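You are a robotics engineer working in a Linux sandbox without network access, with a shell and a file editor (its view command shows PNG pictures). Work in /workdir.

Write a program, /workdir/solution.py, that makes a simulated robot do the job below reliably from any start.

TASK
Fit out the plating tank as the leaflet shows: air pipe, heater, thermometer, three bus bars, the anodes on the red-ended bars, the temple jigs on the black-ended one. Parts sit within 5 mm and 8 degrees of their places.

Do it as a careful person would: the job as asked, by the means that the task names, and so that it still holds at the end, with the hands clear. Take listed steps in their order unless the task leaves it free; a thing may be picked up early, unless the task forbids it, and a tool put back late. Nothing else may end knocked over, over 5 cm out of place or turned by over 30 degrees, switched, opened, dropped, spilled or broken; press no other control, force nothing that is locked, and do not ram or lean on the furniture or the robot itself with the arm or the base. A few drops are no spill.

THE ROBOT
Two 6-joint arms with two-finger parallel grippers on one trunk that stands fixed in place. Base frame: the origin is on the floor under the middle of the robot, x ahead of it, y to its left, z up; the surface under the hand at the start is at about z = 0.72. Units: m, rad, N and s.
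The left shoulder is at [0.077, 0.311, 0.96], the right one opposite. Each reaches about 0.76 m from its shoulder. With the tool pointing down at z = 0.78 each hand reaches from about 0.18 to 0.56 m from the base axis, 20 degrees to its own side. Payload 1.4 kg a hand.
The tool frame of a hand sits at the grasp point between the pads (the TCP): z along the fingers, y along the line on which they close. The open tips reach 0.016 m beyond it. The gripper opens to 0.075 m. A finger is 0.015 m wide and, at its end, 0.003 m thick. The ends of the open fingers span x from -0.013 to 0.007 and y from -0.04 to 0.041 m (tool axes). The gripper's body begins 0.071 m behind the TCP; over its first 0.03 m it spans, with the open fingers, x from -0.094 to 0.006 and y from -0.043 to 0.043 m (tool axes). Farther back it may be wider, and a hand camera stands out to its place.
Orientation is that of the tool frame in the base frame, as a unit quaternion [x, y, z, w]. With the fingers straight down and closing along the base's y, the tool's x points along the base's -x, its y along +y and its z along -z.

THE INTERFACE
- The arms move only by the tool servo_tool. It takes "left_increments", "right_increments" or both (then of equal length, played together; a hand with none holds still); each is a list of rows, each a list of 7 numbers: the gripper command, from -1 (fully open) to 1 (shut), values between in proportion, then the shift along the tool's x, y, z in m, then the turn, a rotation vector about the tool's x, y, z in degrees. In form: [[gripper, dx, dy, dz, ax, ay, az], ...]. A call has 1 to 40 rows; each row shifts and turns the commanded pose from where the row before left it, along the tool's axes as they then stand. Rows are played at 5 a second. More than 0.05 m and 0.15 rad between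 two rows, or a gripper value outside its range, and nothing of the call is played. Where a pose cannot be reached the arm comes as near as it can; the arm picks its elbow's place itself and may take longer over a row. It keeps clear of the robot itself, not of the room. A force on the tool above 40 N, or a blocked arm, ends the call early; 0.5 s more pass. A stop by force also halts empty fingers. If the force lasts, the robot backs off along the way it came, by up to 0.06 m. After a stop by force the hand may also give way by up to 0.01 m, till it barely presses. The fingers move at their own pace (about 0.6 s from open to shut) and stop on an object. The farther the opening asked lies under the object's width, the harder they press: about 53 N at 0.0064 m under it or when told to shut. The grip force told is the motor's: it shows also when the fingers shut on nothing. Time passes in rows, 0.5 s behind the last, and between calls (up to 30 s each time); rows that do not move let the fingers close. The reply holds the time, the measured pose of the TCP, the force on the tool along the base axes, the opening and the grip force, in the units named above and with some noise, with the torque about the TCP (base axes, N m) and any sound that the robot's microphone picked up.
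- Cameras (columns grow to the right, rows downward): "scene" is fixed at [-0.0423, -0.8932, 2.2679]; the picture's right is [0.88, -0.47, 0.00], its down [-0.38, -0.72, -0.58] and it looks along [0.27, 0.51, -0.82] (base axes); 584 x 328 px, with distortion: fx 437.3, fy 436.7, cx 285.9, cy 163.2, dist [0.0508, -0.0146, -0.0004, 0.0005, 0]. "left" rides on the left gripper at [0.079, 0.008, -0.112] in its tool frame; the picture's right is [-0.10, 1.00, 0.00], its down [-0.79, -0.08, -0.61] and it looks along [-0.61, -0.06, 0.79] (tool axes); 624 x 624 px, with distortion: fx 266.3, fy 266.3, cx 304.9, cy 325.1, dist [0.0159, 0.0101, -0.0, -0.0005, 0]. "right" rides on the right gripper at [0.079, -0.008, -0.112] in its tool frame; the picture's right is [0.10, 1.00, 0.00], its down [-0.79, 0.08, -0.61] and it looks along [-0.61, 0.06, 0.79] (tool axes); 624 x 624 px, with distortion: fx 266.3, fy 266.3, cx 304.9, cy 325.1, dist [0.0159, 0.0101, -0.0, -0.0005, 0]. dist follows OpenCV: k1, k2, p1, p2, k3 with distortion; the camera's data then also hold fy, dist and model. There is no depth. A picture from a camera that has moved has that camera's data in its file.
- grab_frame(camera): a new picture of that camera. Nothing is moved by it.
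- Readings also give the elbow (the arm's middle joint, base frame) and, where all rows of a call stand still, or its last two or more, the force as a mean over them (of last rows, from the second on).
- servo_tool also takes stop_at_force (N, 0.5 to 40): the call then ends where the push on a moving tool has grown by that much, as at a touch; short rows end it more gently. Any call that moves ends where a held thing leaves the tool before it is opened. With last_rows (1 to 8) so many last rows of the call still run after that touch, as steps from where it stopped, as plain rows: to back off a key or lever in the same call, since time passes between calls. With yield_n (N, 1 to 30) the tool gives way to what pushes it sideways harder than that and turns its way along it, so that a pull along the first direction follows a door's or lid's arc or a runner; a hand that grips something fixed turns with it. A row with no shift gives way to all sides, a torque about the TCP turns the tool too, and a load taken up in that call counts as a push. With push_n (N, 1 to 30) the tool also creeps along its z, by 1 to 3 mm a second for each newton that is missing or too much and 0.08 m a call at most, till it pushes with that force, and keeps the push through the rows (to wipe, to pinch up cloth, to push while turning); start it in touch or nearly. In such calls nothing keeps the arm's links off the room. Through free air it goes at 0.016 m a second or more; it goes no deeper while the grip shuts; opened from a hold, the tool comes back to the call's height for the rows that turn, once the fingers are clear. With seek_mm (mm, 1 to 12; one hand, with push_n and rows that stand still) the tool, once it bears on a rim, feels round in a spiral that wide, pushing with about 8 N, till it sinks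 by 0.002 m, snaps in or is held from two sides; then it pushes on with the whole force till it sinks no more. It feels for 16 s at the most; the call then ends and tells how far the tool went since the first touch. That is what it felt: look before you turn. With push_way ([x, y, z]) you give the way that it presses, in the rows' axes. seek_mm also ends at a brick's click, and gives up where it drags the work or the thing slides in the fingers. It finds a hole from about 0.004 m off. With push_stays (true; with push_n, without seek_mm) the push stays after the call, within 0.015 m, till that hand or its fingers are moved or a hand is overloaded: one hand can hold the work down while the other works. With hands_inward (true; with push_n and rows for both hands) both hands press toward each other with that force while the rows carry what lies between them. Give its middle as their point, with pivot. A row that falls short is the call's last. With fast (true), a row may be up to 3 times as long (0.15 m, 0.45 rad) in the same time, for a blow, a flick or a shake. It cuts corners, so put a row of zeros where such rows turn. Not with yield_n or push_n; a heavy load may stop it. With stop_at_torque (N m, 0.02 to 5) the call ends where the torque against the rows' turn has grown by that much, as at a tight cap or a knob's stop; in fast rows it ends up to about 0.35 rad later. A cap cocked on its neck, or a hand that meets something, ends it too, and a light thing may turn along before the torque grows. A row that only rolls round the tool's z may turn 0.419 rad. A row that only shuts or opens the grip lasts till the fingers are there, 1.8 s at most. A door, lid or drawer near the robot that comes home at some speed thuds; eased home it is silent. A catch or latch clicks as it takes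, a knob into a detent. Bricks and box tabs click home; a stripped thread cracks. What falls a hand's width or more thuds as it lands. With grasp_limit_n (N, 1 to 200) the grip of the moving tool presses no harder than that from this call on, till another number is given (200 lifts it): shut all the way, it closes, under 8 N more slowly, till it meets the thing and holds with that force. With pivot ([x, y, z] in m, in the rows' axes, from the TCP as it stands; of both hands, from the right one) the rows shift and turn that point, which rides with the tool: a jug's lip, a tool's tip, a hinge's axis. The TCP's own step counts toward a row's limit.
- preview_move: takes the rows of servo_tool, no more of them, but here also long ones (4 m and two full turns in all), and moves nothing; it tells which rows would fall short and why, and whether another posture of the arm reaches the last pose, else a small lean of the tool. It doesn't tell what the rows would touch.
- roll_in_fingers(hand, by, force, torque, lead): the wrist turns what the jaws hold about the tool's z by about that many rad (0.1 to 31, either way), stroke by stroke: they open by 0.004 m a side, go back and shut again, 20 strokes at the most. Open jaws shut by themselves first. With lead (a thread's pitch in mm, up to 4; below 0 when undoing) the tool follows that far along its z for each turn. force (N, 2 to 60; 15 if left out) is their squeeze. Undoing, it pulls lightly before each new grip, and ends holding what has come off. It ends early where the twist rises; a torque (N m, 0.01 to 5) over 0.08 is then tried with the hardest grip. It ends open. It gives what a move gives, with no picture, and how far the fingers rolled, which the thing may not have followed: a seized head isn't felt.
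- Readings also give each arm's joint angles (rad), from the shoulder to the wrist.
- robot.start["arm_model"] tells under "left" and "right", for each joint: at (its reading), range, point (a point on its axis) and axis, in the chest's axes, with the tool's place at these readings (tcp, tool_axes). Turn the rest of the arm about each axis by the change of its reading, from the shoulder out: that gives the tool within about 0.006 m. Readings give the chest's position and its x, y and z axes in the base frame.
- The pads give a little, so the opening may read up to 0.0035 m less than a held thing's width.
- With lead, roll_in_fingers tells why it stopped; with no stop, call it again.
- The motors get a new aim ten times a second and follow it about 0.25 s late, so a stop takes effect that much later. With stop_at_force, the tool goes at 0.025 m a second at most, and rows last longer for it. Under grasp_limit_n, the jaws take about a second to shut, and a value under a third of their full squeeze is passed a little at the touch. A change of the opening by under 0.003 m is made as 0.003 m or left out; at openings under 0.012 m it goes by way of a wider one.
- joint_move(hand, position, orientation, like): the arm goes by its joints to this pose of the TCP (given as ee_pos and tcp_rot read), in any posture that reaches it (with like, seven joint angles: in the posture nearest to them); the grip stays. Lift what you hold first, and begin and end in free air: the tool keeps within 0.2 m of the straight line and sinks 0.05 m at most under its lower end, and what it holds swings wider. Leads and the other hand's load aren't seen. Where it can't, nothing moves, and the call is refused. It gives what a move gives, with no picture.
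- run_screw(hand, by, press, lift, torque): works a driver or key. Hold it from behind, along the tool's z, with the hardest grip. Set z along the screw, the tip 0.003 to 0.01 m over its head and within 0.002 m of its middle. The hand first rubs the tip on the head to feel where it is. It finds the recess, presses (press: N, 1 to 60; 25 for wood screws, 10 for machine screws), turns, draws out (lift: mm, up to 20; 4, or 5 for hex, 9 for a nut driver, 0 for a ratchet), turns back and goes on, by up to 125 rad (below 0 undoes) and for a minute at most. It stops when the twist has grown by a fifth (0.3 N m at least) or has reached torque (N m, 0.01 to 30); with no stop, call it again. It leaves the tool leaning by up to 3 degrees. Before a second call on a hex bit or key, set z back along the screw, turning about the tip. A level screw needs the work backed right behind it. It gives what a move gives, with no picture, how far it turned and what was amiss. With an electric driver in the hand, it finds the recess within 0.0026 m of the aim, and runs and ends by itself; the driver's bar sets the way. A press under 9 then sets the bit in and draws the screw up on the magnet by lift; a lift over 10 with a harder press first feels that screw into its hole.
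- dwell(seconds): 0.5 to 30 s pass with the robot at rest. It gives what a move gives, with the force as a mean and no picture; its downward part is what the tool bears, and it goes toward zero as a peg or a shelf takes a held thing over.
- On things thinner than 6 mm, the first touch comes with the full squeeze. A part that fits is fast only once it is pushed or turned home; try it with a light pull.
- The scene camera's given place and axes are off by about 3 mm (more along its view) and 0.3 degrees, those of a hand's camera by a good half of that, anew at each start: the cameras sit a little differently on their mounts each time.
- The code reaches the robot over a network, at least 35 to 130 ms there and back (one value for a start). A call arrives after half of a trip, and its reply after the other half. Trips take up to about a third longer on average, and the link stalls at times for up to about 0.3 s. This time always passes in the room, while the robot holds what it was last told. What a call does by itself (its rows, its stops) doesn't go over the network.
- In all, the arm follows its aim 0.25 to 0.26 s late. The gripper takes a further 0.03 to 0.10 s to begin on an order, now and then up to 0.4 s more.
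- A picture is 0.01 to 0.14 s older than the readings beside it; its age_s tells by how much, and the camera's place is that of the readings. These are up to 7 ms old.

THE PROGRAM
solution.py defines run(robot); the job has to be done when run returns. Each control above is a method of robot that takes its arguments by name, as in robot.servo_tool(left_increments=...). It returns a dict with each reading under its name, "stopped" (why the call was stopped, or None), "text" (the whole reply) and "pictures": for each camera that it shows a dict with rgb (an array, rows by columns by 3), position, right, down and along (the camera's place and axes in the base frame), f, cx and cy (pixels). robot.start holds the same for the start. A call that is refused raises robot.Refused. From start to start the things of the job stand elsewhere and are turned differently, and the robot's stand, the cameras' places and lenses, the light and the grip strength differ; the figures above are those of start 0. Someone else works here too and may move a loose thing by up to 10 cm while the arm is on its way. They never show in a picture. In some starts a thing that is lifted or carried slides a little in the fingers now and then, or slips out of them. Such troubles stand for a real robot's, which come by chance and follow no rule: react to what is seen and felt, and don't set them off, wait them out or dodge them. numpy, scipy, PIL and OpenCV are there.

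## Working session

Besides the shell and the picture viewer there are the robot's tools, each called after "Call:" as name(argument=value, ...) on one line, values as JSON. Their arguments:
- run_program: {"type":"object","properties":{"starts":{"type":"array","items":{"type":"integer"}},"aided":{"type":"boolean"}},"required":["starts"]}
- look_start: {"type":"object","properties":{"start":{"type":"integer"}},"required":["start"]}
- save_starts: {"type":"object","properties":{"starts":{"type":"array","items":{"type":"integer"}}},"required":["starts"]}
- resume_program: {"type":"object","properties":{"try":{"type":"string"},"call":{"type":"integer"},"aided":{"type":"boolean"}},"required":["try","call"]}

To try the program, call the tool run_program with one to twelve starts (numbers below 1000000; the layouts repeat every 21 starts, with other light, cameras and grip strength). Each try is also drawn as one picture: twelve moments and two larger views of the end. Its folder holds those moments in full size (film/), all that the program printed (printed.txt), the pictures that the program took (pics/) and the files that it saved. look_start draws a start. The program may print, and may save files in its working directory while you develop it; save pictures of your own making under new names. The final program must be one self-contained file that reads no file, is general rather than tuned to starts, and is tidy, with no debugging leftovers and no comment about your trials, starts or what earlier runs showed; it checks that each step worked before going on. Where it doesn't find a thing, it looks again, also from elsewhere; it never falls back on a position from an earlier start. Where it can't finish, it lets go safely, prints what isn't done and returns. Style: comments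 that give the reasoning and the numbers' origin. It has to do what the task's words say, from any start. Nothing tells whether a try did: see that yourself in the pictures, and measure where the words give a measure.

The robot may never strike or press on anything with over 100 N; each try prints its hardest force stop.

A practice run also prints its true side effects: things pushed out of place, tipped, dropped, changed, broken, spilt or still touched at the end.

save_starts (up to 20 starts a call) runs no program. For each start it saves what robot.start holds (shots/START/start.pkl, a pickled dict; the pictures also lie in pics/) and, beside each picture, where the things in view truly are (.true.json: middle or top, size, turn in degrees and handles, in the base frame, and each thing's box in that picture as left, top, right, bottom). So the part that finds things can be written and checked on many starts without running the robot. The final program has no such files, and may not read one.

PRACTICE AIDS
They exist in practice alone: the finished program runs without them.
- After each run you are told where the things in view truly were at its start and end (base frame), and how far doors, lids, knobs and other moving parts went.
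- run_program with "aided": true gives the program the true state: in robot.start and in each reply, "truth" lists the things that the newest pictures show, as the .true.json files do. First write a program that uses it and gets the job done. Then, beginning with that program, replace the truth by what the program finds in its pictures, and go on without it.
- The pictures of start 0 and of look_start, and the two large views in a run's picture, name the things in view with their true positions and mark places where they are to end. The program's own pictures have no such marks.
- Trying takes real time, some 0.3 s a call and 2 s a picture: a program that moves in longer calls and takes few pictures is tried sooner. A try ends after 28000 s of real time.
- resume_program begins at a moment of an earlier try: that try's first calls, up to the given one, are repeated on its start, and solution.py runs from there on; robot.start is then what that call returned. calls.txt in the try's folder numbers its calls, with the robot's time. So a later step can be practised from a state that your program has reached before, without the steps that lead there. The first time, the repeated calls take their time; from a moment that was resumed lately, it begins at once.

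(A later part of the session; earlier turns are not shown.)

```bash
cd /workdir; cat src/10_geometry.py src/20_models.py src/25_kinds.py
```

```text
import collections
import contextlib
import functools
import itertools

import cv2
import numpy as np
from scipy.linalg import block_diag
from scipy.spatial import ConvexHull, cKDTree
from scipy.spatial.transform import Rotation

MM = 1e-3
TABLE = 0.72


# ---------------------------------------------------------------- rigid poses

def pose(R=np.eye(3), p=(0, 0, 0)):
    M = np.eye(4)
    M[:3, :3], M[:3, 3] = R, p
    return M


def shift(x=0.0, y=0.0, z=0.0):
    """A pure shift, in millimetres."""
    return pose(p=np.array([x, y, z]) * MM)


def rot(vector):
    return cv2.Rodrigues(np.asarray(vector, float))[0]


def rotvec(R):
    return Rotation.from_matrix(R[:3, :3]).as_rotvec()


def turn(axis, degrees):
    """A pure turn about 'x', 'y' or 'z'."""
    return pose(rot(np.eye(3)["xyz".index(axis)] * np.radians(degrees)))


def inv(M):
    return pose(M[:3, :3].T, -M[:3, :3].T @ M[:3, 3])


def apply(M, points):
    return np.asarray(points) @ M[:3, :3].T + M[:3, 3]


def unit(v):
    return v / np.maximum(np.linalg.norm(v, axis=-1, keepdims=True), 1e-12)


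def screw(x):
    """The pose reached by the small motion x = (shift, turn); for one motion or many."""
    v, w = x[..., :3], x[..., 3:]
    M = np.zeros(x.shape[:-1] + (4, 4))
    M[..., :3, :3], M[..., 3, 3] = Rotation.from_rotvec(w).as_matrix(), 1
    M[..., :3, 3] = v + np.cross(w, v / 2 + np.cross(w, v) / 6)
    return M


def adjoint(M):
    """The matrix that takes a small motion from M's own frame to the frame outside."""
    A = np.kron(np.eye(2), M[:3, :3])
    A[:3, 3:] = np.cross(M[:3, 3], M[:3, :3].T).T
    return A


def between(A, B, share):
    """The pose that share of the straight way from A to B."""
    D = inv(A) @ B
    return A @ pose(rot(share * rotvec(D)), share * D[:3, 3])


def slack(x, y, z, about_x, about_y, about_z):
    """Standard deviations of a pose, given in mm and degrees."""
    return np.r_[np.array([x, y, z]) * MM, np.radians([about_x, about_y, about_z])]


def angle_between(A, B):
    return np.degrees(np.linalg.norm(rotvec(A[:3, :3].T @ B[:3, :3])))


def distance(A, B):
    return np.linalg.norm(A[:3, 3] - B[:3, 3])


def yaw_of(M):
    return np.degrees(np.arctan2(M[1, 0], M[0, 0]))


def on_table(x, y, yaw):
    return pose(p=(x, y, TABLE)) @ turn("z", yaw)


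# --------------------------------------------------------------------- shapes

class Solid:
    """The convex hull of some points (mm), with sample points along its edges.

    A sample is (point, tangent, radius, two face normals). Its radius is zero on a
    crease; on a cylinder it is the signed way from the axis out to the outline."""

    def __init__(self, points, creases=True):
        self.corners = np.array(points, float) * MM
        planes = ConvexHull(self.corners).equations
        first = [i for i, p in enumerate(planes) if (planes[:i, :3] @ p[:3] < 1 - 1e-7).all()]
        self.planes = planes[first]
        self.samples = []
        if creases:
            on = np.abs(self.corners @ self.planes[:, :3].T + self.planes[:, 3]) < 1e-7
            for i, j in itertools.combinations(range(len(on)), 2):
                faces = self.planes[on[i] & on[j], :3]
                if len(faces) == 2:
                    self.samples += line(points[i], points[j], 0, *faces)


def line(a, b, radius=0, n1=(0, 0, 0), n2=(0, 0, 0), step=2.5):
    a, b = np.array(a, float), np.array(b, float)
    count = max(1, int(np.linalg.norm(b - a) / step + 0.37))
    return [np.r_[(a + (b - a) * (k + 0.5) / count) * MM, unit(b - a), radius * MM, n1, n2]
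            for k in range(count)]


def spokes(axis, count):
    e1 = unit(np.cross(axis, np.eye(3)[np.argmin(np.abs(axis) + [0, 0.01, 0.02])]))
    t = np.arange(count)[:, None] * 2 * np.pi / count
    return np.cos(t) * e1 + np.sin(t) * np.cross(axis, e1)


def circle(centre, radius, axis=(0, 0, 1)):
    return [np.r_[(np.array(centre) + radius * e) * MM, np.cross(axis, e), np.zeros(7)]
            for e in spokes(np.array(axis, float), max(10, int(2.6 * radius + 0.37)))]


def ball(centre, radius):
    """Outline samples of a sphere: from any side, some of them make up its lower half."""
    return [np.r_[np.array(centre) * MM, unit(e + [0, 0, rise]), radius * MM, np.zeros(6)]
            for rise in (-0.8, 0, 0.8) for e in spokes(np.array([0, 0, 1.0]), 6)]


def box(x, y, z, creases=True):
    return Solid(list(itertools.product(x, y, z)), creases)


def prism(x, outline, creases=True):
    """An outline in (y, z), drawn out from x[0] to x[1]."""
    return Solid([(a, y, z) for a in x for y, z in outline], creases)


def rod(a, b, radius, rims=""):
    a, b = np.array(a, float), np.array(b, float)
    axis = unit(b - a)
    solid = Solid([end + radius * e for end in (a, b) for e in spokes(axis, 10)], False)
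    solid.samples = line(a, b, radius) + line(a, b, -radius)
    if "a" in rims:
        solid.samples += circle(a, radius, -axis)
    if "b" in rims:
        solid.samples += circle(b, radius, axis)
    return solid


class Shape:
    """A union of solids, plus marks: edge samples that belong to no solid."""

    def __init__(self, solids, marks=()):
        self.solids = solids
        self.planes = np.tile([0, 0, 1.0, -1e3], (len(solids), 12, 1))
        for row, solid in zip(self.planes, solids):
            row[:len(solid.planes)] = solid.planes
        self.centres = np.array([s.corners.mean(0) for s in solids])
        self.radii = np.array([np.linalg.norm(s.corners - c, axis=1).max()
                               for s, c in zip(solids, self.centres)])
        self.corners = np.vstack([s.corners for s in solids])
        samples = np.array([x for s in solids for x in s.samples] + list(marks)).reshape(-1, 13)
        # A seam between two flush solids is no edge. Of the four quadrants round
        # a true edge, one (convex) or three (concave) are filled.
        p, n1, n2 = samples[:, :3], samples[:, 7:10], samples[:, 10:]
        a, b = unit(n1 - n2), unit(n1 + n2)
        side1 = unit(n1 - n2 * (n1 * n2).sum(1, keepdims=True)) - 0.3 * n2
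        side2 = unit(n2 - n1 * (n1 * n2).sum(1, keepdims=True)) - 0.3 * n1
        filled = sum((self.depth(p + 0.2 * MM * d) < 0).astype(int) for d in (side1, side2, b))
        self.samples = samples[(filled % 2 == 0) | ~a.any(1), :7]
        self.probes = np.vstack([samples[::2, [0, 1, 2, 6]], np.c_[self.corners, 0 * self.corners[:, 0]]])
        self.low, self.high = self.corners.min(0), self.corners.max(0)
        self.centre, self.size = (self.low + self.high) / 2, np.linalg.norm(self.high - self.low) / 2

    def depth(self, points):
        """A lower bound of each point's distance from the shape; below zero inside."""
        planes = self.planes.transpose(1, 0, 2).reshape(-1, 4)
        d = planes[:, :3] @ points.T + planes[:, 3:]
        return d.reshape(12, len(self.solids), len(points)).max(0).min(0)

    def hides(self, eye, points, grow=-0.25 * MM):
        """Which of the points this shape hides from the eye (all in its own frame)."""
        rays, to = points - eye, self.centres - eye
        t = np.clip(rays @ to.T / (rays * rays).sum(1, keepdims=True), 0, 1)
        miss = (to * to).sum(1) - 2 * t * (rays @ to.T) + t * t * (rays * rays).sum(1, keepdims=True)
        i, s = np.nonzero(miss < (self.radii + abs(grow)) ** 2)
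        slope = np.einsum("nfk,nk->nf", self.planes[s, :, :3], rays[i])
        t = -(self.planes[..., :3] @ eye + self.planes[..., 3] - grow)[s] / np.where(slope == 0, 1e-12, slope)
        enter = np.where(slope < 0, t, 0).max(1)
        leave = np.where(slope >= 0, t, 1).min(1)
        hidden = np.zeros(len(points), bool)
        hidden[i[np.maximum(enter, 0) < np.minimum(leave, 1)]] = True
        return hidden


def clearance(these, those, enough=20 * MM):
    """The narrowest gap between two lists of (shape, pose), counted up to enough."""
    least = enough
    for (a, A), (b, B) in itertools.product(these, those):
        if np.linalg.norm(apply(A, a.centre) - apply(B, b.centre)) > a.size + b.size + least:
            continue
        for probe, solid, M in ((a, b, inv(B) @ A), (b, a, inv(A) @ B)):
            points, radius = apply(M, probe.probes[:, :3]), np.abs(probe.probes[:, 3])
            near = np.maximum(solid.low - points, points - solid.high).max(1) < least + radius
            if near.any():
                least = min(least, (solid.depth(points[near]) - radius[near]).min())
    return least
# --------------------------------------------------------- models of the things
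#
# All sizes are in mm. They were measured by fitting these very models to hand-camera
# pictures from many sides, and are good to about 0.3 mm. In every thing's own frame x
# runs along its long side to the robot's right, y away from the robot and z up.

def both(low, high):
    """A range and its mirror image."""
    return (low, high), (-low, -high)


def tank_shape():
    """Walls with three chamfered notches at each end, two sockets, six studs on the floor."""
    solids, marks = [box((-125, 125), (-75, 75), (0, 7.8))], []
    for s in (-1, 1):
        end = (s * 125, s * 133)
        solids += [box((-125, 125), (s * 75, s * 83), (0, 118)), box(end, (-83, 83), (0, 110)),
                   box((s * 99, s * 125), (15, 36.8), (102, 118))]
        for t in (-1, 1):
            for outline in ([(3.6, 110), (3.6, 116), (5.6, 118), (42.4, 118), (44.4, 116), (44.4, 110)],
                            [(51.6, 110), (51.6, 116), (53.6, 118), (83, 118), (83, 110)]):
                solids.append(prism(end, [(t * y, z) for y, z in outline]))
        marks += circle((s * 111, 26, 118), 6.7 if s < 0 else 3.4)
        stud = [(0, 7.8), (0, 12.8), (3.5, 17.7), (7, 17.7), (7, 7.8)]
        solids += [prism((x - 6, x + 6), [(s * (30.3 + a), z) for a, z in stud]) for x in (-50, 50)]
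        solids.append(Solid([(s * (86.2 + a), y, z) for y in (-8, 8) for a, z in stud]))
    return Shape(solids, marks)


def stand_shape(half_length):
    """Two rails, as thick as a bus bar, on four posts."""
    post = half_length - 7.5
    solids = [box((-half_length, half_length), (-59.7, 59.7), (0, 11.5))]
    for y in (-35, 35):
        solids.append(box((-post, post), (y - 3, y + 3), (102.4, 117.5)))
        solids += [box(x, (y - 7.7, y + 7.7), (11.5, 119.7)) for x in both(post, half_length - 0.2)]
    return Shape(solids)


def holder_shape():
    solids = [box((-54.8, 54.8), (-29.8, 29.8), (0, 11.6)), box((-47.3, 47.3), (-15.8, 15.8), (82.1, 103.7))]
    return Shape(solids + [box(x, (-15.8, 15.8), (11.6, 103.7)) for x in both(47.3, 54.8)])


def rest_shape():
    solids = [box((-104, 104), (-43.7, 43.7), (0, 4.6))]
    for x in both(96, 104):
        solids.append(box(x, (-43.7, 43.7), (4.6, 12.3)))
        solids += [box(x, y, (12.3, 17.9)) for y in both(5.4, 24.6) + both(35.4, 43.7)]
    return Shape(solids)


def hook(strap):
    """Tab, bridge, strap and chamfered lip. The origin is where the bridge rests on a bar."""
    x = (-8.9, 8.9)
    return [box(x, (-2.8, 2.8), (3, 27.8)), box(x, (-6.9, 6.9), (0, 3)), box(x, (4, 6.9), (-strap, 0)),
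            prism(x, [(-4, 0), (-6.9, 0), (-6.9, -13.6), (-4, -8.8)])]


def upright(low, high, radius, rims="", x=0, y=0):
    return rod((x, y, low), (x, y, high), radius, rims)


def pipe_shape():
    """A flat loop, its origin under the middle, and a riser with a collar."""
    runs = [(-80, 24, 80, 24), (-108, -24, 80, -24), (-80, -24, -80, 24), (80, -24, 80, 24)]
    riser = [(5.1, 118.8, 4.9, ""), (118.8, 142, 7.9, "ab"), (142, 154.3, 3.5, "b")]
    return Shape([rod((a, b, 5.1), (c, d, 5.1), 4.9) for a, b, c, d in runs]
                 + [upright(*piece, x=-108, y=-24) for piece in riser])


def bar_shape(hook_place=None):
    """A flat bar with end caps. Two white rings, 25 mm apart, mark each hook's place."""
    solids = [box((-136, 136), (-2.9, 2.9), (-7.7, 7.7))]
    solids += [box(x, (-5.6, 5.6), (-9.3, 9.3)) for x in both(136, 159.3)]
    ring, marks = [(-3.1, -7.7), (-3.1, 7.9), (3.1, 7.9), (3.1, -7.7)], []
    for s, edge in itertools.product((-1, 1), (-13.5, -11.5, 11.5, 13.5) if hook_place else ()):
        for a, b, step in zip(ring, ring[1:], (4, 1, 4)):
            marks += line((s * hook_place + edge, *a), (s * hook_place + edge, *b), step=step)
    return Shape(solids, marks)


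def finger_shape(s):
    """A wedge with a straight edge on the camera's side, and its slide. The pad stands out to y = 0."""
    tip, middle, root = ([(x, s * y, z) for x in (back, 6) for y in (1.2, thick)]
                         for z, back, thick in ((16, -5, 3), (-30, -33, 12), (-62, -62, 23)))
    return Shape([Solid(tip + middle), Solid(middle + root),
                  box((-92, 8), (-s * 35, s * 23), (-74, -66)), box((-92, 8), (s * 1.2, s * 23), (-66, -61))])


TANK = tank_shape()
ANODE_STAND = stand_shape(82)
JIG_STAND = stand_shape(74)
HOLDER = holder_shape()
BAR_REST = rest_shape()
PIPE = pipe_shape()
HEATER = Shape([upright(0, 29.6, 11.9, "ab"), upright(29.6, 36, 6.9, "b"), upright(-80, 0, 5.9)],
               ball((0, 0, -80), 5.9))
THERMOMETER = Shape([upright(0, 14, 7.8, "a"), upright(14, 27.8, 13.3, "ab"), upright(-83.3, 0, 2.7)],
                    ball((0, 0, -83.3), 2.7))
BAR, RED_BAR, BLACK_BAR = bar_shape(), bar_shape(50), bar_shape(60)
ANODE = Shape(hook(46) + [box((-24.8, 24.8), (6.9, 11.9), (-93.8, -24))])
JIG = Shape(hook(93.6) + [box((-52, 52), (6.9, 8.9), (z - 2, z + 2)) for z in (-40, -56, -72, -88)])

# The hand, in the tool frame: fingers, body with motor and wrist, camera on its stick.
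FINGERS = finger_shape(1), finger_shape(-1)
PALM = Shape([box((-94, 9), (-44, 44), (-90, -71)), rod((-44, 0, -90), (-44, 0, -200), 31)])
CAMERA = Shape([rod((-15, 0, -125), (79, 0, -118), 12), box((66, 99), (-21, 21), (-135, -104))])
LIMB = Shape([rod((-20, 0, 0), (280, 0, 0), 38)])  # upper arm or forearm

# The furniture, in the base frame: the table, the leaflet on its bench at the back, and
# the shelf that carries the robot's arms.
FURNITURE = Shape([box((280, 950), (-750, 600), (680, 720)), box((685, 950), (-320, 180), (720, 845)),
                   Solid([(x, y, z) for y in (-290, 150) for x, z in ((690, 840), (950, 840), (885, 1110))]),
                   box((-50, 165), (-430, 430), (850, 895))])


def hand_shapes(tool, opening):
    return [(PALM, tool), (FINGERS[0], tool @ shift(y=opening / 2)), (FINGERS[1], tool @ shift(y=-opening / 2))]


def hand_at(point, azimuth, tilt):
    """The tool at a point (mm), its fingers leaning from straight down toward the azimuth.

    The fingers close level, and the camera is on the side that they point away from."""
    return shift(*point) @ turn("z", azimuth) @ turn("y", 180 - tilt)
# ------------------------------------------------- how each part is handled

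class Kind:
    """Lengths are in mm, in the part's own frame.

    The pads close on width at point, from one of the azimuths. way_out leads from the
    seat up into free air and way_in back down. Their rows are (u, v, height, step): a
    place to stop at and the length of the steps that lead there. u counts away from the
    fixture's middle. tips are the points that have to be right on the way. Let go, the
    part tilts by hang and has so much play in its seat. Where the reach is short, it may
    lean toward the robot by one of the leans, about a point pivots[n] below it at stop n.
    Where room is short, the pads may tip it toward the robot by one of the skews as they close."""

    def __init__(self, point, width, azimuths, way_out, way_in, tips, play, hang=0, leans=(0,), pivots=(), skews=(0,)):
        self.point, self.width, self.opening = np.array(point) * MM, width, width + 16
        self.way_out, self.way_in, self.tips = way_out, way_in, np.array(tips) * MM
        self.play, self.hang, self.leans, self.pivots, self.skews = play, hang, leans, pivots, skews
        self.grips = np.array([hand_at(point, azimuth, tilt) for azimuth in azimuths for tilt in range(10, 58, 3)])


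def straight(*stops):
    return [(0, 0, height, step) for height, step in stops]


def rod_kind(width):
    """Heater and thermometer reach 86 mm into holes with under a millimetre to spare."""
    return Kind((0, 0, 21), width, range(0, 360, 10), straight((9, 3), (96, 8)),
                straight((108, 3), (93, 3), (76, 2.5), (0, 8)), [(0, 0, -85)], slack(0.5, 0.5, 0.3, 1, 1, 0.1))


def hook_kind(way_down, tip, hang, inward=0, **leaning):
    """A hook passes its bar a little behind its seat, so that strap and plate clear it. Before
    its lip, which is 14 mm long, gets there, it is drawn in until the strap touches the bar."""
    return Kind((0, 0, 21.5), 17.8, (90,), [(0, 0, 16, 4), (-inward, 1, 26, 5), (-inward, 1, 106, 12)],
                [(-inward, *stop) for stop in way_down] + [(0, -1.5, 22, 5), (0, 0, 0, 3)],
                [tip], slack(2, 0.6, 0.3, 1.3, 0.3, 1), hang, **leaning)


def stand_kind(u, azimuth):
    """A stand is only drawn along the table, by a free stretch of its near rail. Pushed, it would tip."""
    return Kind((u, -35, 116), 6, (azimuth,), [], straight((0, 3)), [(0, 0, 0)], slack(2, 2, 0.1, 0.1, 0.1, 1))


KINDS = {
    "anode stand": stand_kind(0, 0),
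    "jig stand": stand_kind(38, 180),
    "air pipe": Kind((-108, -24, 130), 15.8, range(0, 360, 10), straight((25, 8)),
                     straight((125, 4), (60, 12), (20, 8), (0, 3)), [(-80, -24, 0), (80, 24, 0)],
                     slack(1.2, 1.2, 0.3, 0.7, 0.3, 0.8)),
    "heater": rod_kind(23.8),
    "thermometer": rod_kind(26.6),
    # The far bar lies beyond the reach of an upright hand. Leaning, it still finds its
    # notches by their chamfers, and it rights itself when let go. Its upper edge is kept
    # clear of the dial and the heater's head first, its lower edge over the notches later.
    "bus bar": Kind((0, 0, 6), 5.8, (0, 180), straight((12, 4), (45, 12)),
                    straight((45, 3), (24, 5), (16, 3), (9, 3), (0, 2.5)), [(-129, 0, -8), (129, 0, -8)],
                    slack(2, 0.7, 0.3, 0.6, 0.1, 0.3), leans=range(0, 35, 2), pivots=(-3, -2, 2, 7, 7.7),
                    skews=(0, 6, 12)),
    "anode": hook_kind([(3.5, 110, 4), (3.5, 42, 10)], (0, 0, -10), -4, leans=(0, 4, 8, 12), pivots=(110,)),
    # A jig's wires would graze the heater's head or the dial: it comes down 11 mm farther in.
    "jig": hook_kind([(2, 114, 3), (2, 102, 3), (2, 86, 3), (1.5, 44, 10)], (0, 5, -50), -2.2, inward=11),
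}
```

```bash
cd /workdir; cat src/80_job.py
```

```text
# -------------------------------------------------------------------- the job

PARKED = {"left": hand_at((320, 420, 1030), 0, 15), "right": hand_at((320, -420, 1030), 0, 15)}
LOOKOUTS = {"left": [hand_at((370, 220, 1050), 0, 12), hand_at((430, 100, 1030), -25, 25),
                     hand_at((370, 330, 1050), -15, 12)],
            "right": [hand_at((370, -250, 1050), 0, 12), hand_at((430, -130, 1020), 25, 25),
                      hand_at((370, -380, 1050), 10, 12)]}
HOVER = 0.93  # a hand this high clears everything on the table by 30 mm

# A part, its seat, a name for the step, and free seats where it can wait for a new grip.
Step = collections.namedtuple("Step", "part seat name spare_seats", defaults=[()])


class Job:
    def __init__(self, robot):
        self.belief = Belief()
        self.arms = self.left, self.right = [Arm(robot, self.belief, side) for side in ("left", "right")]
        self.scene = Scene(self.belief, self.arms)
        self.planner = Planner(self.scene)
        self.busy = self.left  # the arm that moved last

    # -- looking

    def look(self, arm, without=None):
        """Take a picture and measure what it shows, but for a part that is to be measured by itself."""
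        self.view = arm.picture()
        self.supports = self.scene.anchor(self.view, arm.camera, (arm.held, without))

    def lookouts(self):
        """Look from one lookout after the other, with each hand in turn and the busy one first."""
        for number, arm in itertools.product(range(3), sorted(self.arms, key=lambda arm: arm is not self.busy)):
            self.travel(arm, LOOKOUTS[arm.side][number])
            self.look(arm)
            yield number, arm

    def survey(self):
        """Find everything. Two pictures with each hand also teach the belief that arm's errors."""
        scene = self.scene
        near = {self.left: [scene.tank, scene.anode_stand, scene.holder],
                self.right: [scene.tank, scene.rest, scene.jig_stand, scene.pipe]}
        for number, arm in self.lookouts():
            for thing in scene.fixtures + [scene.pipe]:
                if thing.lost and (number or thing in near[arm]):
                    scene.search_table(self.view, arm.camera, thing)
            if scene.rest.located and scene.bars[0].shape is BAR:
                scene.tell_bars_apart(self.view, arm.camera)
            if number and arm is self.right and all(t.located and t.shape is not BAR for t in scene.things):
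                return
        raise Stuck("not to be made out: " + ", ".join(t.name for t in scene.things if t.lost or t.shape is BAR))

    def find_fixture(self, fixture):
        for _, arm in self.lookouts():
            self.scene.search_table(self.view, arm.camera, fixture)
            if fixture.located:
                return
        raise Stuck("the %s is not to be seen" % fixture.name)

    def vantages(self, spot):
        """Hand poses from which a camera looks steeply down on the spot, from three sides with each hand."""
        for arm in sorted(self.arms, key=lambda arm: arm is not self.busy):
            shoulder, way = arm.linkage.base[:2], spot[:2] - arm.linkage.base[:2]
            point = shoulder + unit(way) * min(np.linalg.norm(way), 0.5)
            for roll in (-75, 0, 75) if np.linalg.norm(way) < 0.7 else ():
                yield arm, hand_at((*point / MM, HOVER / MM + 10), np.degrees(np.arctan2(*way[::-1])), 20) @ turn("z", roll)

    def find_part(self, step):
        """Look for a part that has fallen or is not where it was: in its seats, then all round."""
        part, scene = step.part, self.scene
        hunt = Hunt(scene, part)
        for arm, tool in self.vantages(hunt.spot):
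            arm.grip = -1.0
            self.travel(arm, tool)
            self.look(arm)
            hunt.add(self.view, arm.camera)
        M = hunt.result()
        if hunt.support(M).mean() > 0.4:
            part.assume(hunt.fixture, M, slack(2, 2, 2, 3, 2, 3))
            part.seat, part.lost = Seat(hunt.fixture, 0, 0, 0, M), False
            if not part.sits_in(step.seat):
                part.rest_in(part.seat)
                for seat in (part.home, step.seat, *step.spare_seats):
                    if seat and seat.fixture is hunt.fixture and distance(seat.local, M) < 20 * MM and angle_between(seat.local, M) < 12:
                        part.seat = seat
                        part.assume(hunt.fixture, M, slack(2, 2, 2, 3, 2, 3))
                        return
                if part is scene.pipe and M[2, 2] > 0.97:
                    return
                part.assume(hunt.fixture, M, slack(2, 2, 2, 3, 2, 3))
                raise Stuck("the %s has fallen over" % part.name)
            return
        raise Stuck("the %s is not to be seen" % part.name)

    def check_source(self, arm, part):
        """Look at a part that is about to be taken."""
        expected, fixture = part.pose, part.parent
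        self.look(arm, part)
        if not self.scene.observe_resting(self.view, arm.camera, part):
            fixture_gone = fixture in self.scene.fixtures and self.supports.get(fixture, 0) < SEEN
            (fixture if fixture_gone else part).lost = True
            raise Trouble("the %s is not where it was" % part.name)
        if distance(part.pose, expected) > 12 * MM or angle_between(part.pose, expected) > 8:
            raise Trouble("the %s has been moved" % part.name)

    def check_hold(self, arm):
        """Look at the part in the hand, which may have slid or fallen out."""
        part, expected = arm.held, arm.held.value
        self.look(arm)
        if arm.opening < 2:
            raise Trouble("the %s has fallen out of the hand" % part.name)
        if not self.scene.observe_held(self.view, arm):
            raise Trouble("the %s cannot be made out in the hand" % part.name)
        if distance(part.value, expected) > 6 * MM or angle_between(part.value, expected) > 5:
            raise Trouble("the %s has slid in the fingers" % part.name)

    def check_seat(self, arm, seat):
        """Look at the part in the hand and at where it is going."""
        expected = seat.pose
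        self.check_hold(arm)
        if self.supports.get(seat.fixture, SEEN) < SEEN:
            seat.fixture.lost = True
            raise Trouble("the %s is not where it was" % seat.fixture.name)
        if distance(seat.pose, expected) > 12 * MM:
            raise Trouble("the %s has been moved" % seat.fixture.name)

    # -- moving

    def travel(self, arm, goal):
        """Through free air, with the other hand out of the way."""
        other = self.left if arm is self.right else self.right
        if goal is not PARKED[arm.side] and distance(other.hand.pose, PARKED[other.side]) > 40 * MM:
            self.travel(other, PARKED[other.side])
        self.busy = arm
        if not arm.in_step:
            arm.get_in_step()
        arm.go(self.planner.route(arm, goal))

    def withdraw(self, arm):
        """Straight up, until the hand and its load are above the rest or the arm's reach ends."""
        if arm.held and arm.opening < 2:  # shut fingers: the part has fallen out
            arm.held.hand_to(self.scene.table)
            arm.held.lost, arm.held = True, None
        here = arm.hand.pose
        lowest = apply(arm.held.pose, arm.held.shape.corners)[:, 2].min() if arm.held else here[2, 3] - 0.06
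        heights = [h for h in range(8, int((0.865 - lowest) / MM), 4) if arm.links.margin(raised(here, h)) > 3 * MM]
        if heights:
            arm.creep(here, raised(here, heights[-1]), arm.FINGERTIPS, 10)

    # -- one part

    def close_on(self, part, plan):
        arm, kind = plan.arm, part.kind

        def grasp(height=0):
            return raised(part.pose @ turn("x", plan.skew) @ plan.grip, height)

        arm.grip = 1 - kind.opening / 37.5
        self.travel(arm, grasp(max(45, (HOVER - grasp()[2, 3]) / MM)))
        self.check_source(arm, part)
        arm.go([grasp(38)])
        self.check_source(arm, part)
        if not arm.creep(grasp(38), grasp(), arm.FINGERTIPS, 5):
            raise Trouble("something is in the fingers' way")
        self.check_source(arm, part)
        arm.settle(grasp(), arm.FINGERTIPS, 1.5)
        arm.open_to(0)
        if not kind.width - 3.5 < arm.opening < kind.width + 1.5:
            arm.open_to(kind.opening)
            raise Trouble("the fingers did not close on the %s" % part.name)

    def pick(self, part, plan):
        arm, kind = plan.arm, part.kind
        self.close_on(part, plan)
        self.scene.take(arm, part, plan.skew)
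        self.check_hold(arm)
        way = [M @ inv(part.value) for M in poses_out(part.pose, kind, part.seat)]
        for start, end, stop in zip(way, way[1:], kind.way_out):
            if not arm.creep(start, end, apply(part.value, kind.tips), stop[3]):
                break
        arm.links.shake(size=2)
        part.loosen(slack(0.5, 0.2, 0.5, 0.5, 1, 0.5), inv(part.value))
        self.check_hold(arm)
        if distance(arm.hand.pose, way[-1]) > 15 * MM:
            raise Trouble("the %s does not come free" % part.name)

    def lower(self, plan, passed):
        """Bring the part down into its seat, with a look at each stop. The stops are noted in passed."""
        arm, seat, part = plan.arm, plan.seat, plan.arm.held
        kind, last = part.kind, len(part.kind.way_in) - 1

        def tool(stop):
            # The way starts 12 mm early, for the trims to settle, and ends a little below the seat.
            extra = {-1: 12, last: -1.5}.get(stop, 0)
            return raised(poses_in(seat, kind, plan.lean)[max(stop, 0)] @ inv(part.value), extra)

        self.travel(arm, tool(-1))
        part.loosen(slack(0.3, 0.1, 0.3, 0.3, 0.5, 0.3), inv(part.value))
        for stop in range(last + 1):
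            self.check_seat(arm, seat)
            passed.append(arm.hand.pose)
            if not arm.creep(tool(stop - 1), tool(stop), apply(part.value, kind.tips), kind.way_in[stop][3]):
                break
        self.check_seat(arm, seat)
        seated = apply(poses_in(seat, kind, plan.lean)[last], kind.tips)
        if (apply(part.pose, kind.tips) - seated)[:, 2].max() > 3.5 * MM:
            raise Trouble("the %s is held up on its way in" % part.name)

    def put(self, plan):
        arm, seat, part, passed = plan.arm, plan.seat, plan.arm.held, []
        try:
            self.lower(plan, passed)
        except Trouble:
            for tool in passed[:0:-1]:  # back out the way it came in
                if arm.opening > 2 and tool[2, 3] > arm.hand.pose[2, 3] + 2 * MM:
                    arm.creep(arm.hand.pose, tool, apply(part.value, part.kind.tips), 8)
            raise
        arm.open_to(part.kind.opening)
        self.scene.leave(arm, seat)
        arm.creep(arm.hand.pose, raised(arm.hand.pose, 36), arm.FINGERTIPS, 12)
        self.look(arm, part)
        part.lost = not self.scene.observe_resting(self.view, arm.camera, part)

    def make_room(self, step):
        """A bar sticks out of the tank by 26 mm, and a stand may be closer than that: draw it away.

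        The soft arm gives up to 25 mm before a loaded stand slides, so each pull is longer than the last."""
        scene, tank = self.scene, self.scene.tank.pose
        for stand, way in itertools.product((scene.anode_stand, scene.jig_stand), (18, 26, 34, 42)):
            if clearance([(step.part.shape, step.seat.pose)], [(stand.shape, stand.pose)]) < 3 * MM:
                pull = pose(p=way * MM * tank[:3, 0] * np.sign((inv(tank) @ stand.pose)[0, 3]))
                plan = self.planner.transfer(stand, Seat(scene.table, 0, 0, 0, pull @ stand.pose), stand.pose)
                if plan:
                    self.close_on(stand, plan)
                    arm = plan.arm
                    arm.play([arm.aim_at(raised(pull @ arm.hand.pose, 5))], 4)  # lifting eases the friction
                    arm.play([arm.aim_at(arm.hand.pose)], 4)
                    arm.open_to(stand.kind.opening)
                    self.withdraw(arm)
                    stand.lost = True
                    self.find_fixture(stand)

    def free_seats(self, step):
        """The seats where this part could wait for a new grip."""
        part = step.part
        return [seat for seat in (*step.spare_seats, part.home or part.seat) if not part.sits_in(seat)
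                and clearance([(part.shape, raised(seat.pose, 2))], self.scene.shapes([part])) > -2 * MM]

    def plan(self, step):
        """Straight to the seat, unless it is clearly easier by way of a free place, with a new grip there."""
        part, transfer = step.part, self.planner.transfer
        direct = transfer(part, step.seat, part.pose)
        options = [(direct.cost, direct)] if direct else []
        for seat in self.free_seats(step):
            legs = transfer(part, seat, part.pose), transfer(part, step.seat, seat.pose)
            if all(legs):
                options.append((max(leg.cost for leg in legs) + 2, legs[0]))
        if not options:
            part.lost = True  # it may have been measured wrongly
            raise Trouble("no hand reaches with the %s" % part.name)
        return min(options, key=lambda option: option[0])[1]

    def replan(self, step, goal):
        """For a part that is in the hand already: on to its goal if that is still in reach."""
        part, goals = step.part, [goal, *self.free_seats(step)]
        # A part that has slid toward the fingertips goes back for a new grip, if that is the shorter way.
        if distance(inv(part.value), inv(self.busy.first_hold)) > 6 * MM:
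            if distance(part.pose, part.seat.pose) < distance(part.pose, goal.pose):
                goals.insert(0, part.seat)
        for seat in goals:
            plan = self.planner.transfer(part, seat)
            if plan:
                return plan
        raise Stuck("the %s cannot be set down as it is held" % part.name)

    def install(self, step):
        """Bring a part to its seat, taking up again from wherever something went wrong."""
        part, plan = step.part, None
        for _ in range(12):
            try:
                for fixture in self.scene.fixtures:
                    if fixture.lost:
                        self.find_fixture(fixture)
                if part.lost:
                    self.find_part(step)
                if part.sits_in(step.seat):
                    return
                if self.busy.held:
                    plan = self.replan(step, plan.seat)
                else:
                    self.make_room(step)
                    plan = self.plan(step)
                    self.pick(part, plan)
                self.put(plan)
            except Trouble as trouble:
                print("Trying again: %s." % trouble)
            self.withdraw(self.busy)
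        raise Stuck("the %s would not go into its place" % part.name)

    # -- the whole

    def steps(self):
        """The leaflet's steps in order. Places are in the tank's frame, from the leaflet's plan view."""
        scene, tank = self.scene, self.scene.tank
        far, near, black = sorted(scene.bars, key=lambda bar: bar.shape is BLACK_BAR)
        # The far anodes go first, so that no hand has to reach over a hung one. Only the left
        # hand may reach the anodes' stand and only the right one their places: they can
        # change hands at the near left place, which is filled last.
        places = [(far, 50, "far right"), (far, -50, "far left"), (near, 50, "near right"), (near, -50, "near left")]
        return [Step(scene.pipe, Seat(tank, 0, 0, 7.8), "air pipe"),
                Step(scene.heater, Seat(tank, -111, 26, 118), "heater"),
                Step(scene.thermometer, Seat(tank, 111, 26, 118), "thermometer"),
                Step(far, Seat(tank, 0, 48, 117.7), "far red bar"),
                Step(black, Seat(tank, 0, 0, 117.7), "black bar"),
                Step(near, Seat(tank, 0, -48, 117.7), "near red bar"),
                *[Step(anode, BarSeat(tank, bar, u), name + " anode", (BarSeat(tank, near, -50),))
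                  for anode, (bar, u, name) in zip(scene.anodes, places)],
                Step(scene.jigs[0], BarSeat(tank, black, 60), "right jig"),
                Step(scene.jigs[1], BarSeat(tank, black, -60), "left jig")]

    def audit(self, steps):
        """Look these steps over from both sides, and mend them: a later one may have knocked a part out of place."""
        seen = set()
        for arm in self.arms:
            self.travel(arm, LOOKOUTS[arm.side][1])
            self.look(arm)
            seen |= {step for step in steps if self.scene.observe_resting(self.view, arm.camera, step.part)}
        for step in steps:
            step.part.lost = step not in seen
            self.install(step)

    def fit_out(self):
        self.survey()
        pipe, *steps = self.steps()
        rods, bars, hooks = steps[:2], steps[2:5], steps[5:]
        for step in [pipe] + rods + bars:
            self.install(step)
        self.audit(bars)  # while nothing hangs on them yet
        for step in hooks:
            self.install(step)
        self.audit(rods + hooks)

    def let_go(self, arm):
        """Put the part back where it came from; failing that, lower it until it rests on something."""
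        plan = self.planner.transfer(arm.held, arm.held.seat)
        with contextlib.suppress(Trouble):
            if plan:
                self.put(plan)
        if arm.held:
            part, here = arm.held, arm.hand.pose
            height = apply(part.pose, part.shape.corners)[:, 2].min() - TABLE
            arm.creep(here, raised(here, -height / MM), arm.FINGERTIPS, 5)
            arm.open_to(part.kind.opening)
            part.hand_to(self.scene.table)
            arm.held = None
        self.withdraw(arm)

    def finish(self):
        """Empty and park the hands, and say what is left to do."""
        if self.busy.held:
            self.let_go(self.busy)
        with contextlib.suppress(Trouble):
            self.travel(self.busy, PARKED[self.busy.side])
        left_over = [step.name for step in self.steps() if not step.part.sits_in(step.seat)]
        print("Not done: %s." % ", ".join(left_over) if left_over else "The tank is fitted out.")


def run(robot):
    job = Job(robot)
    try:
        job.fit_out()
    except (Stuck, Trouble, robot.Refused) as reason:
        print("Giving up: %s." % reason)
    job.finish()
```

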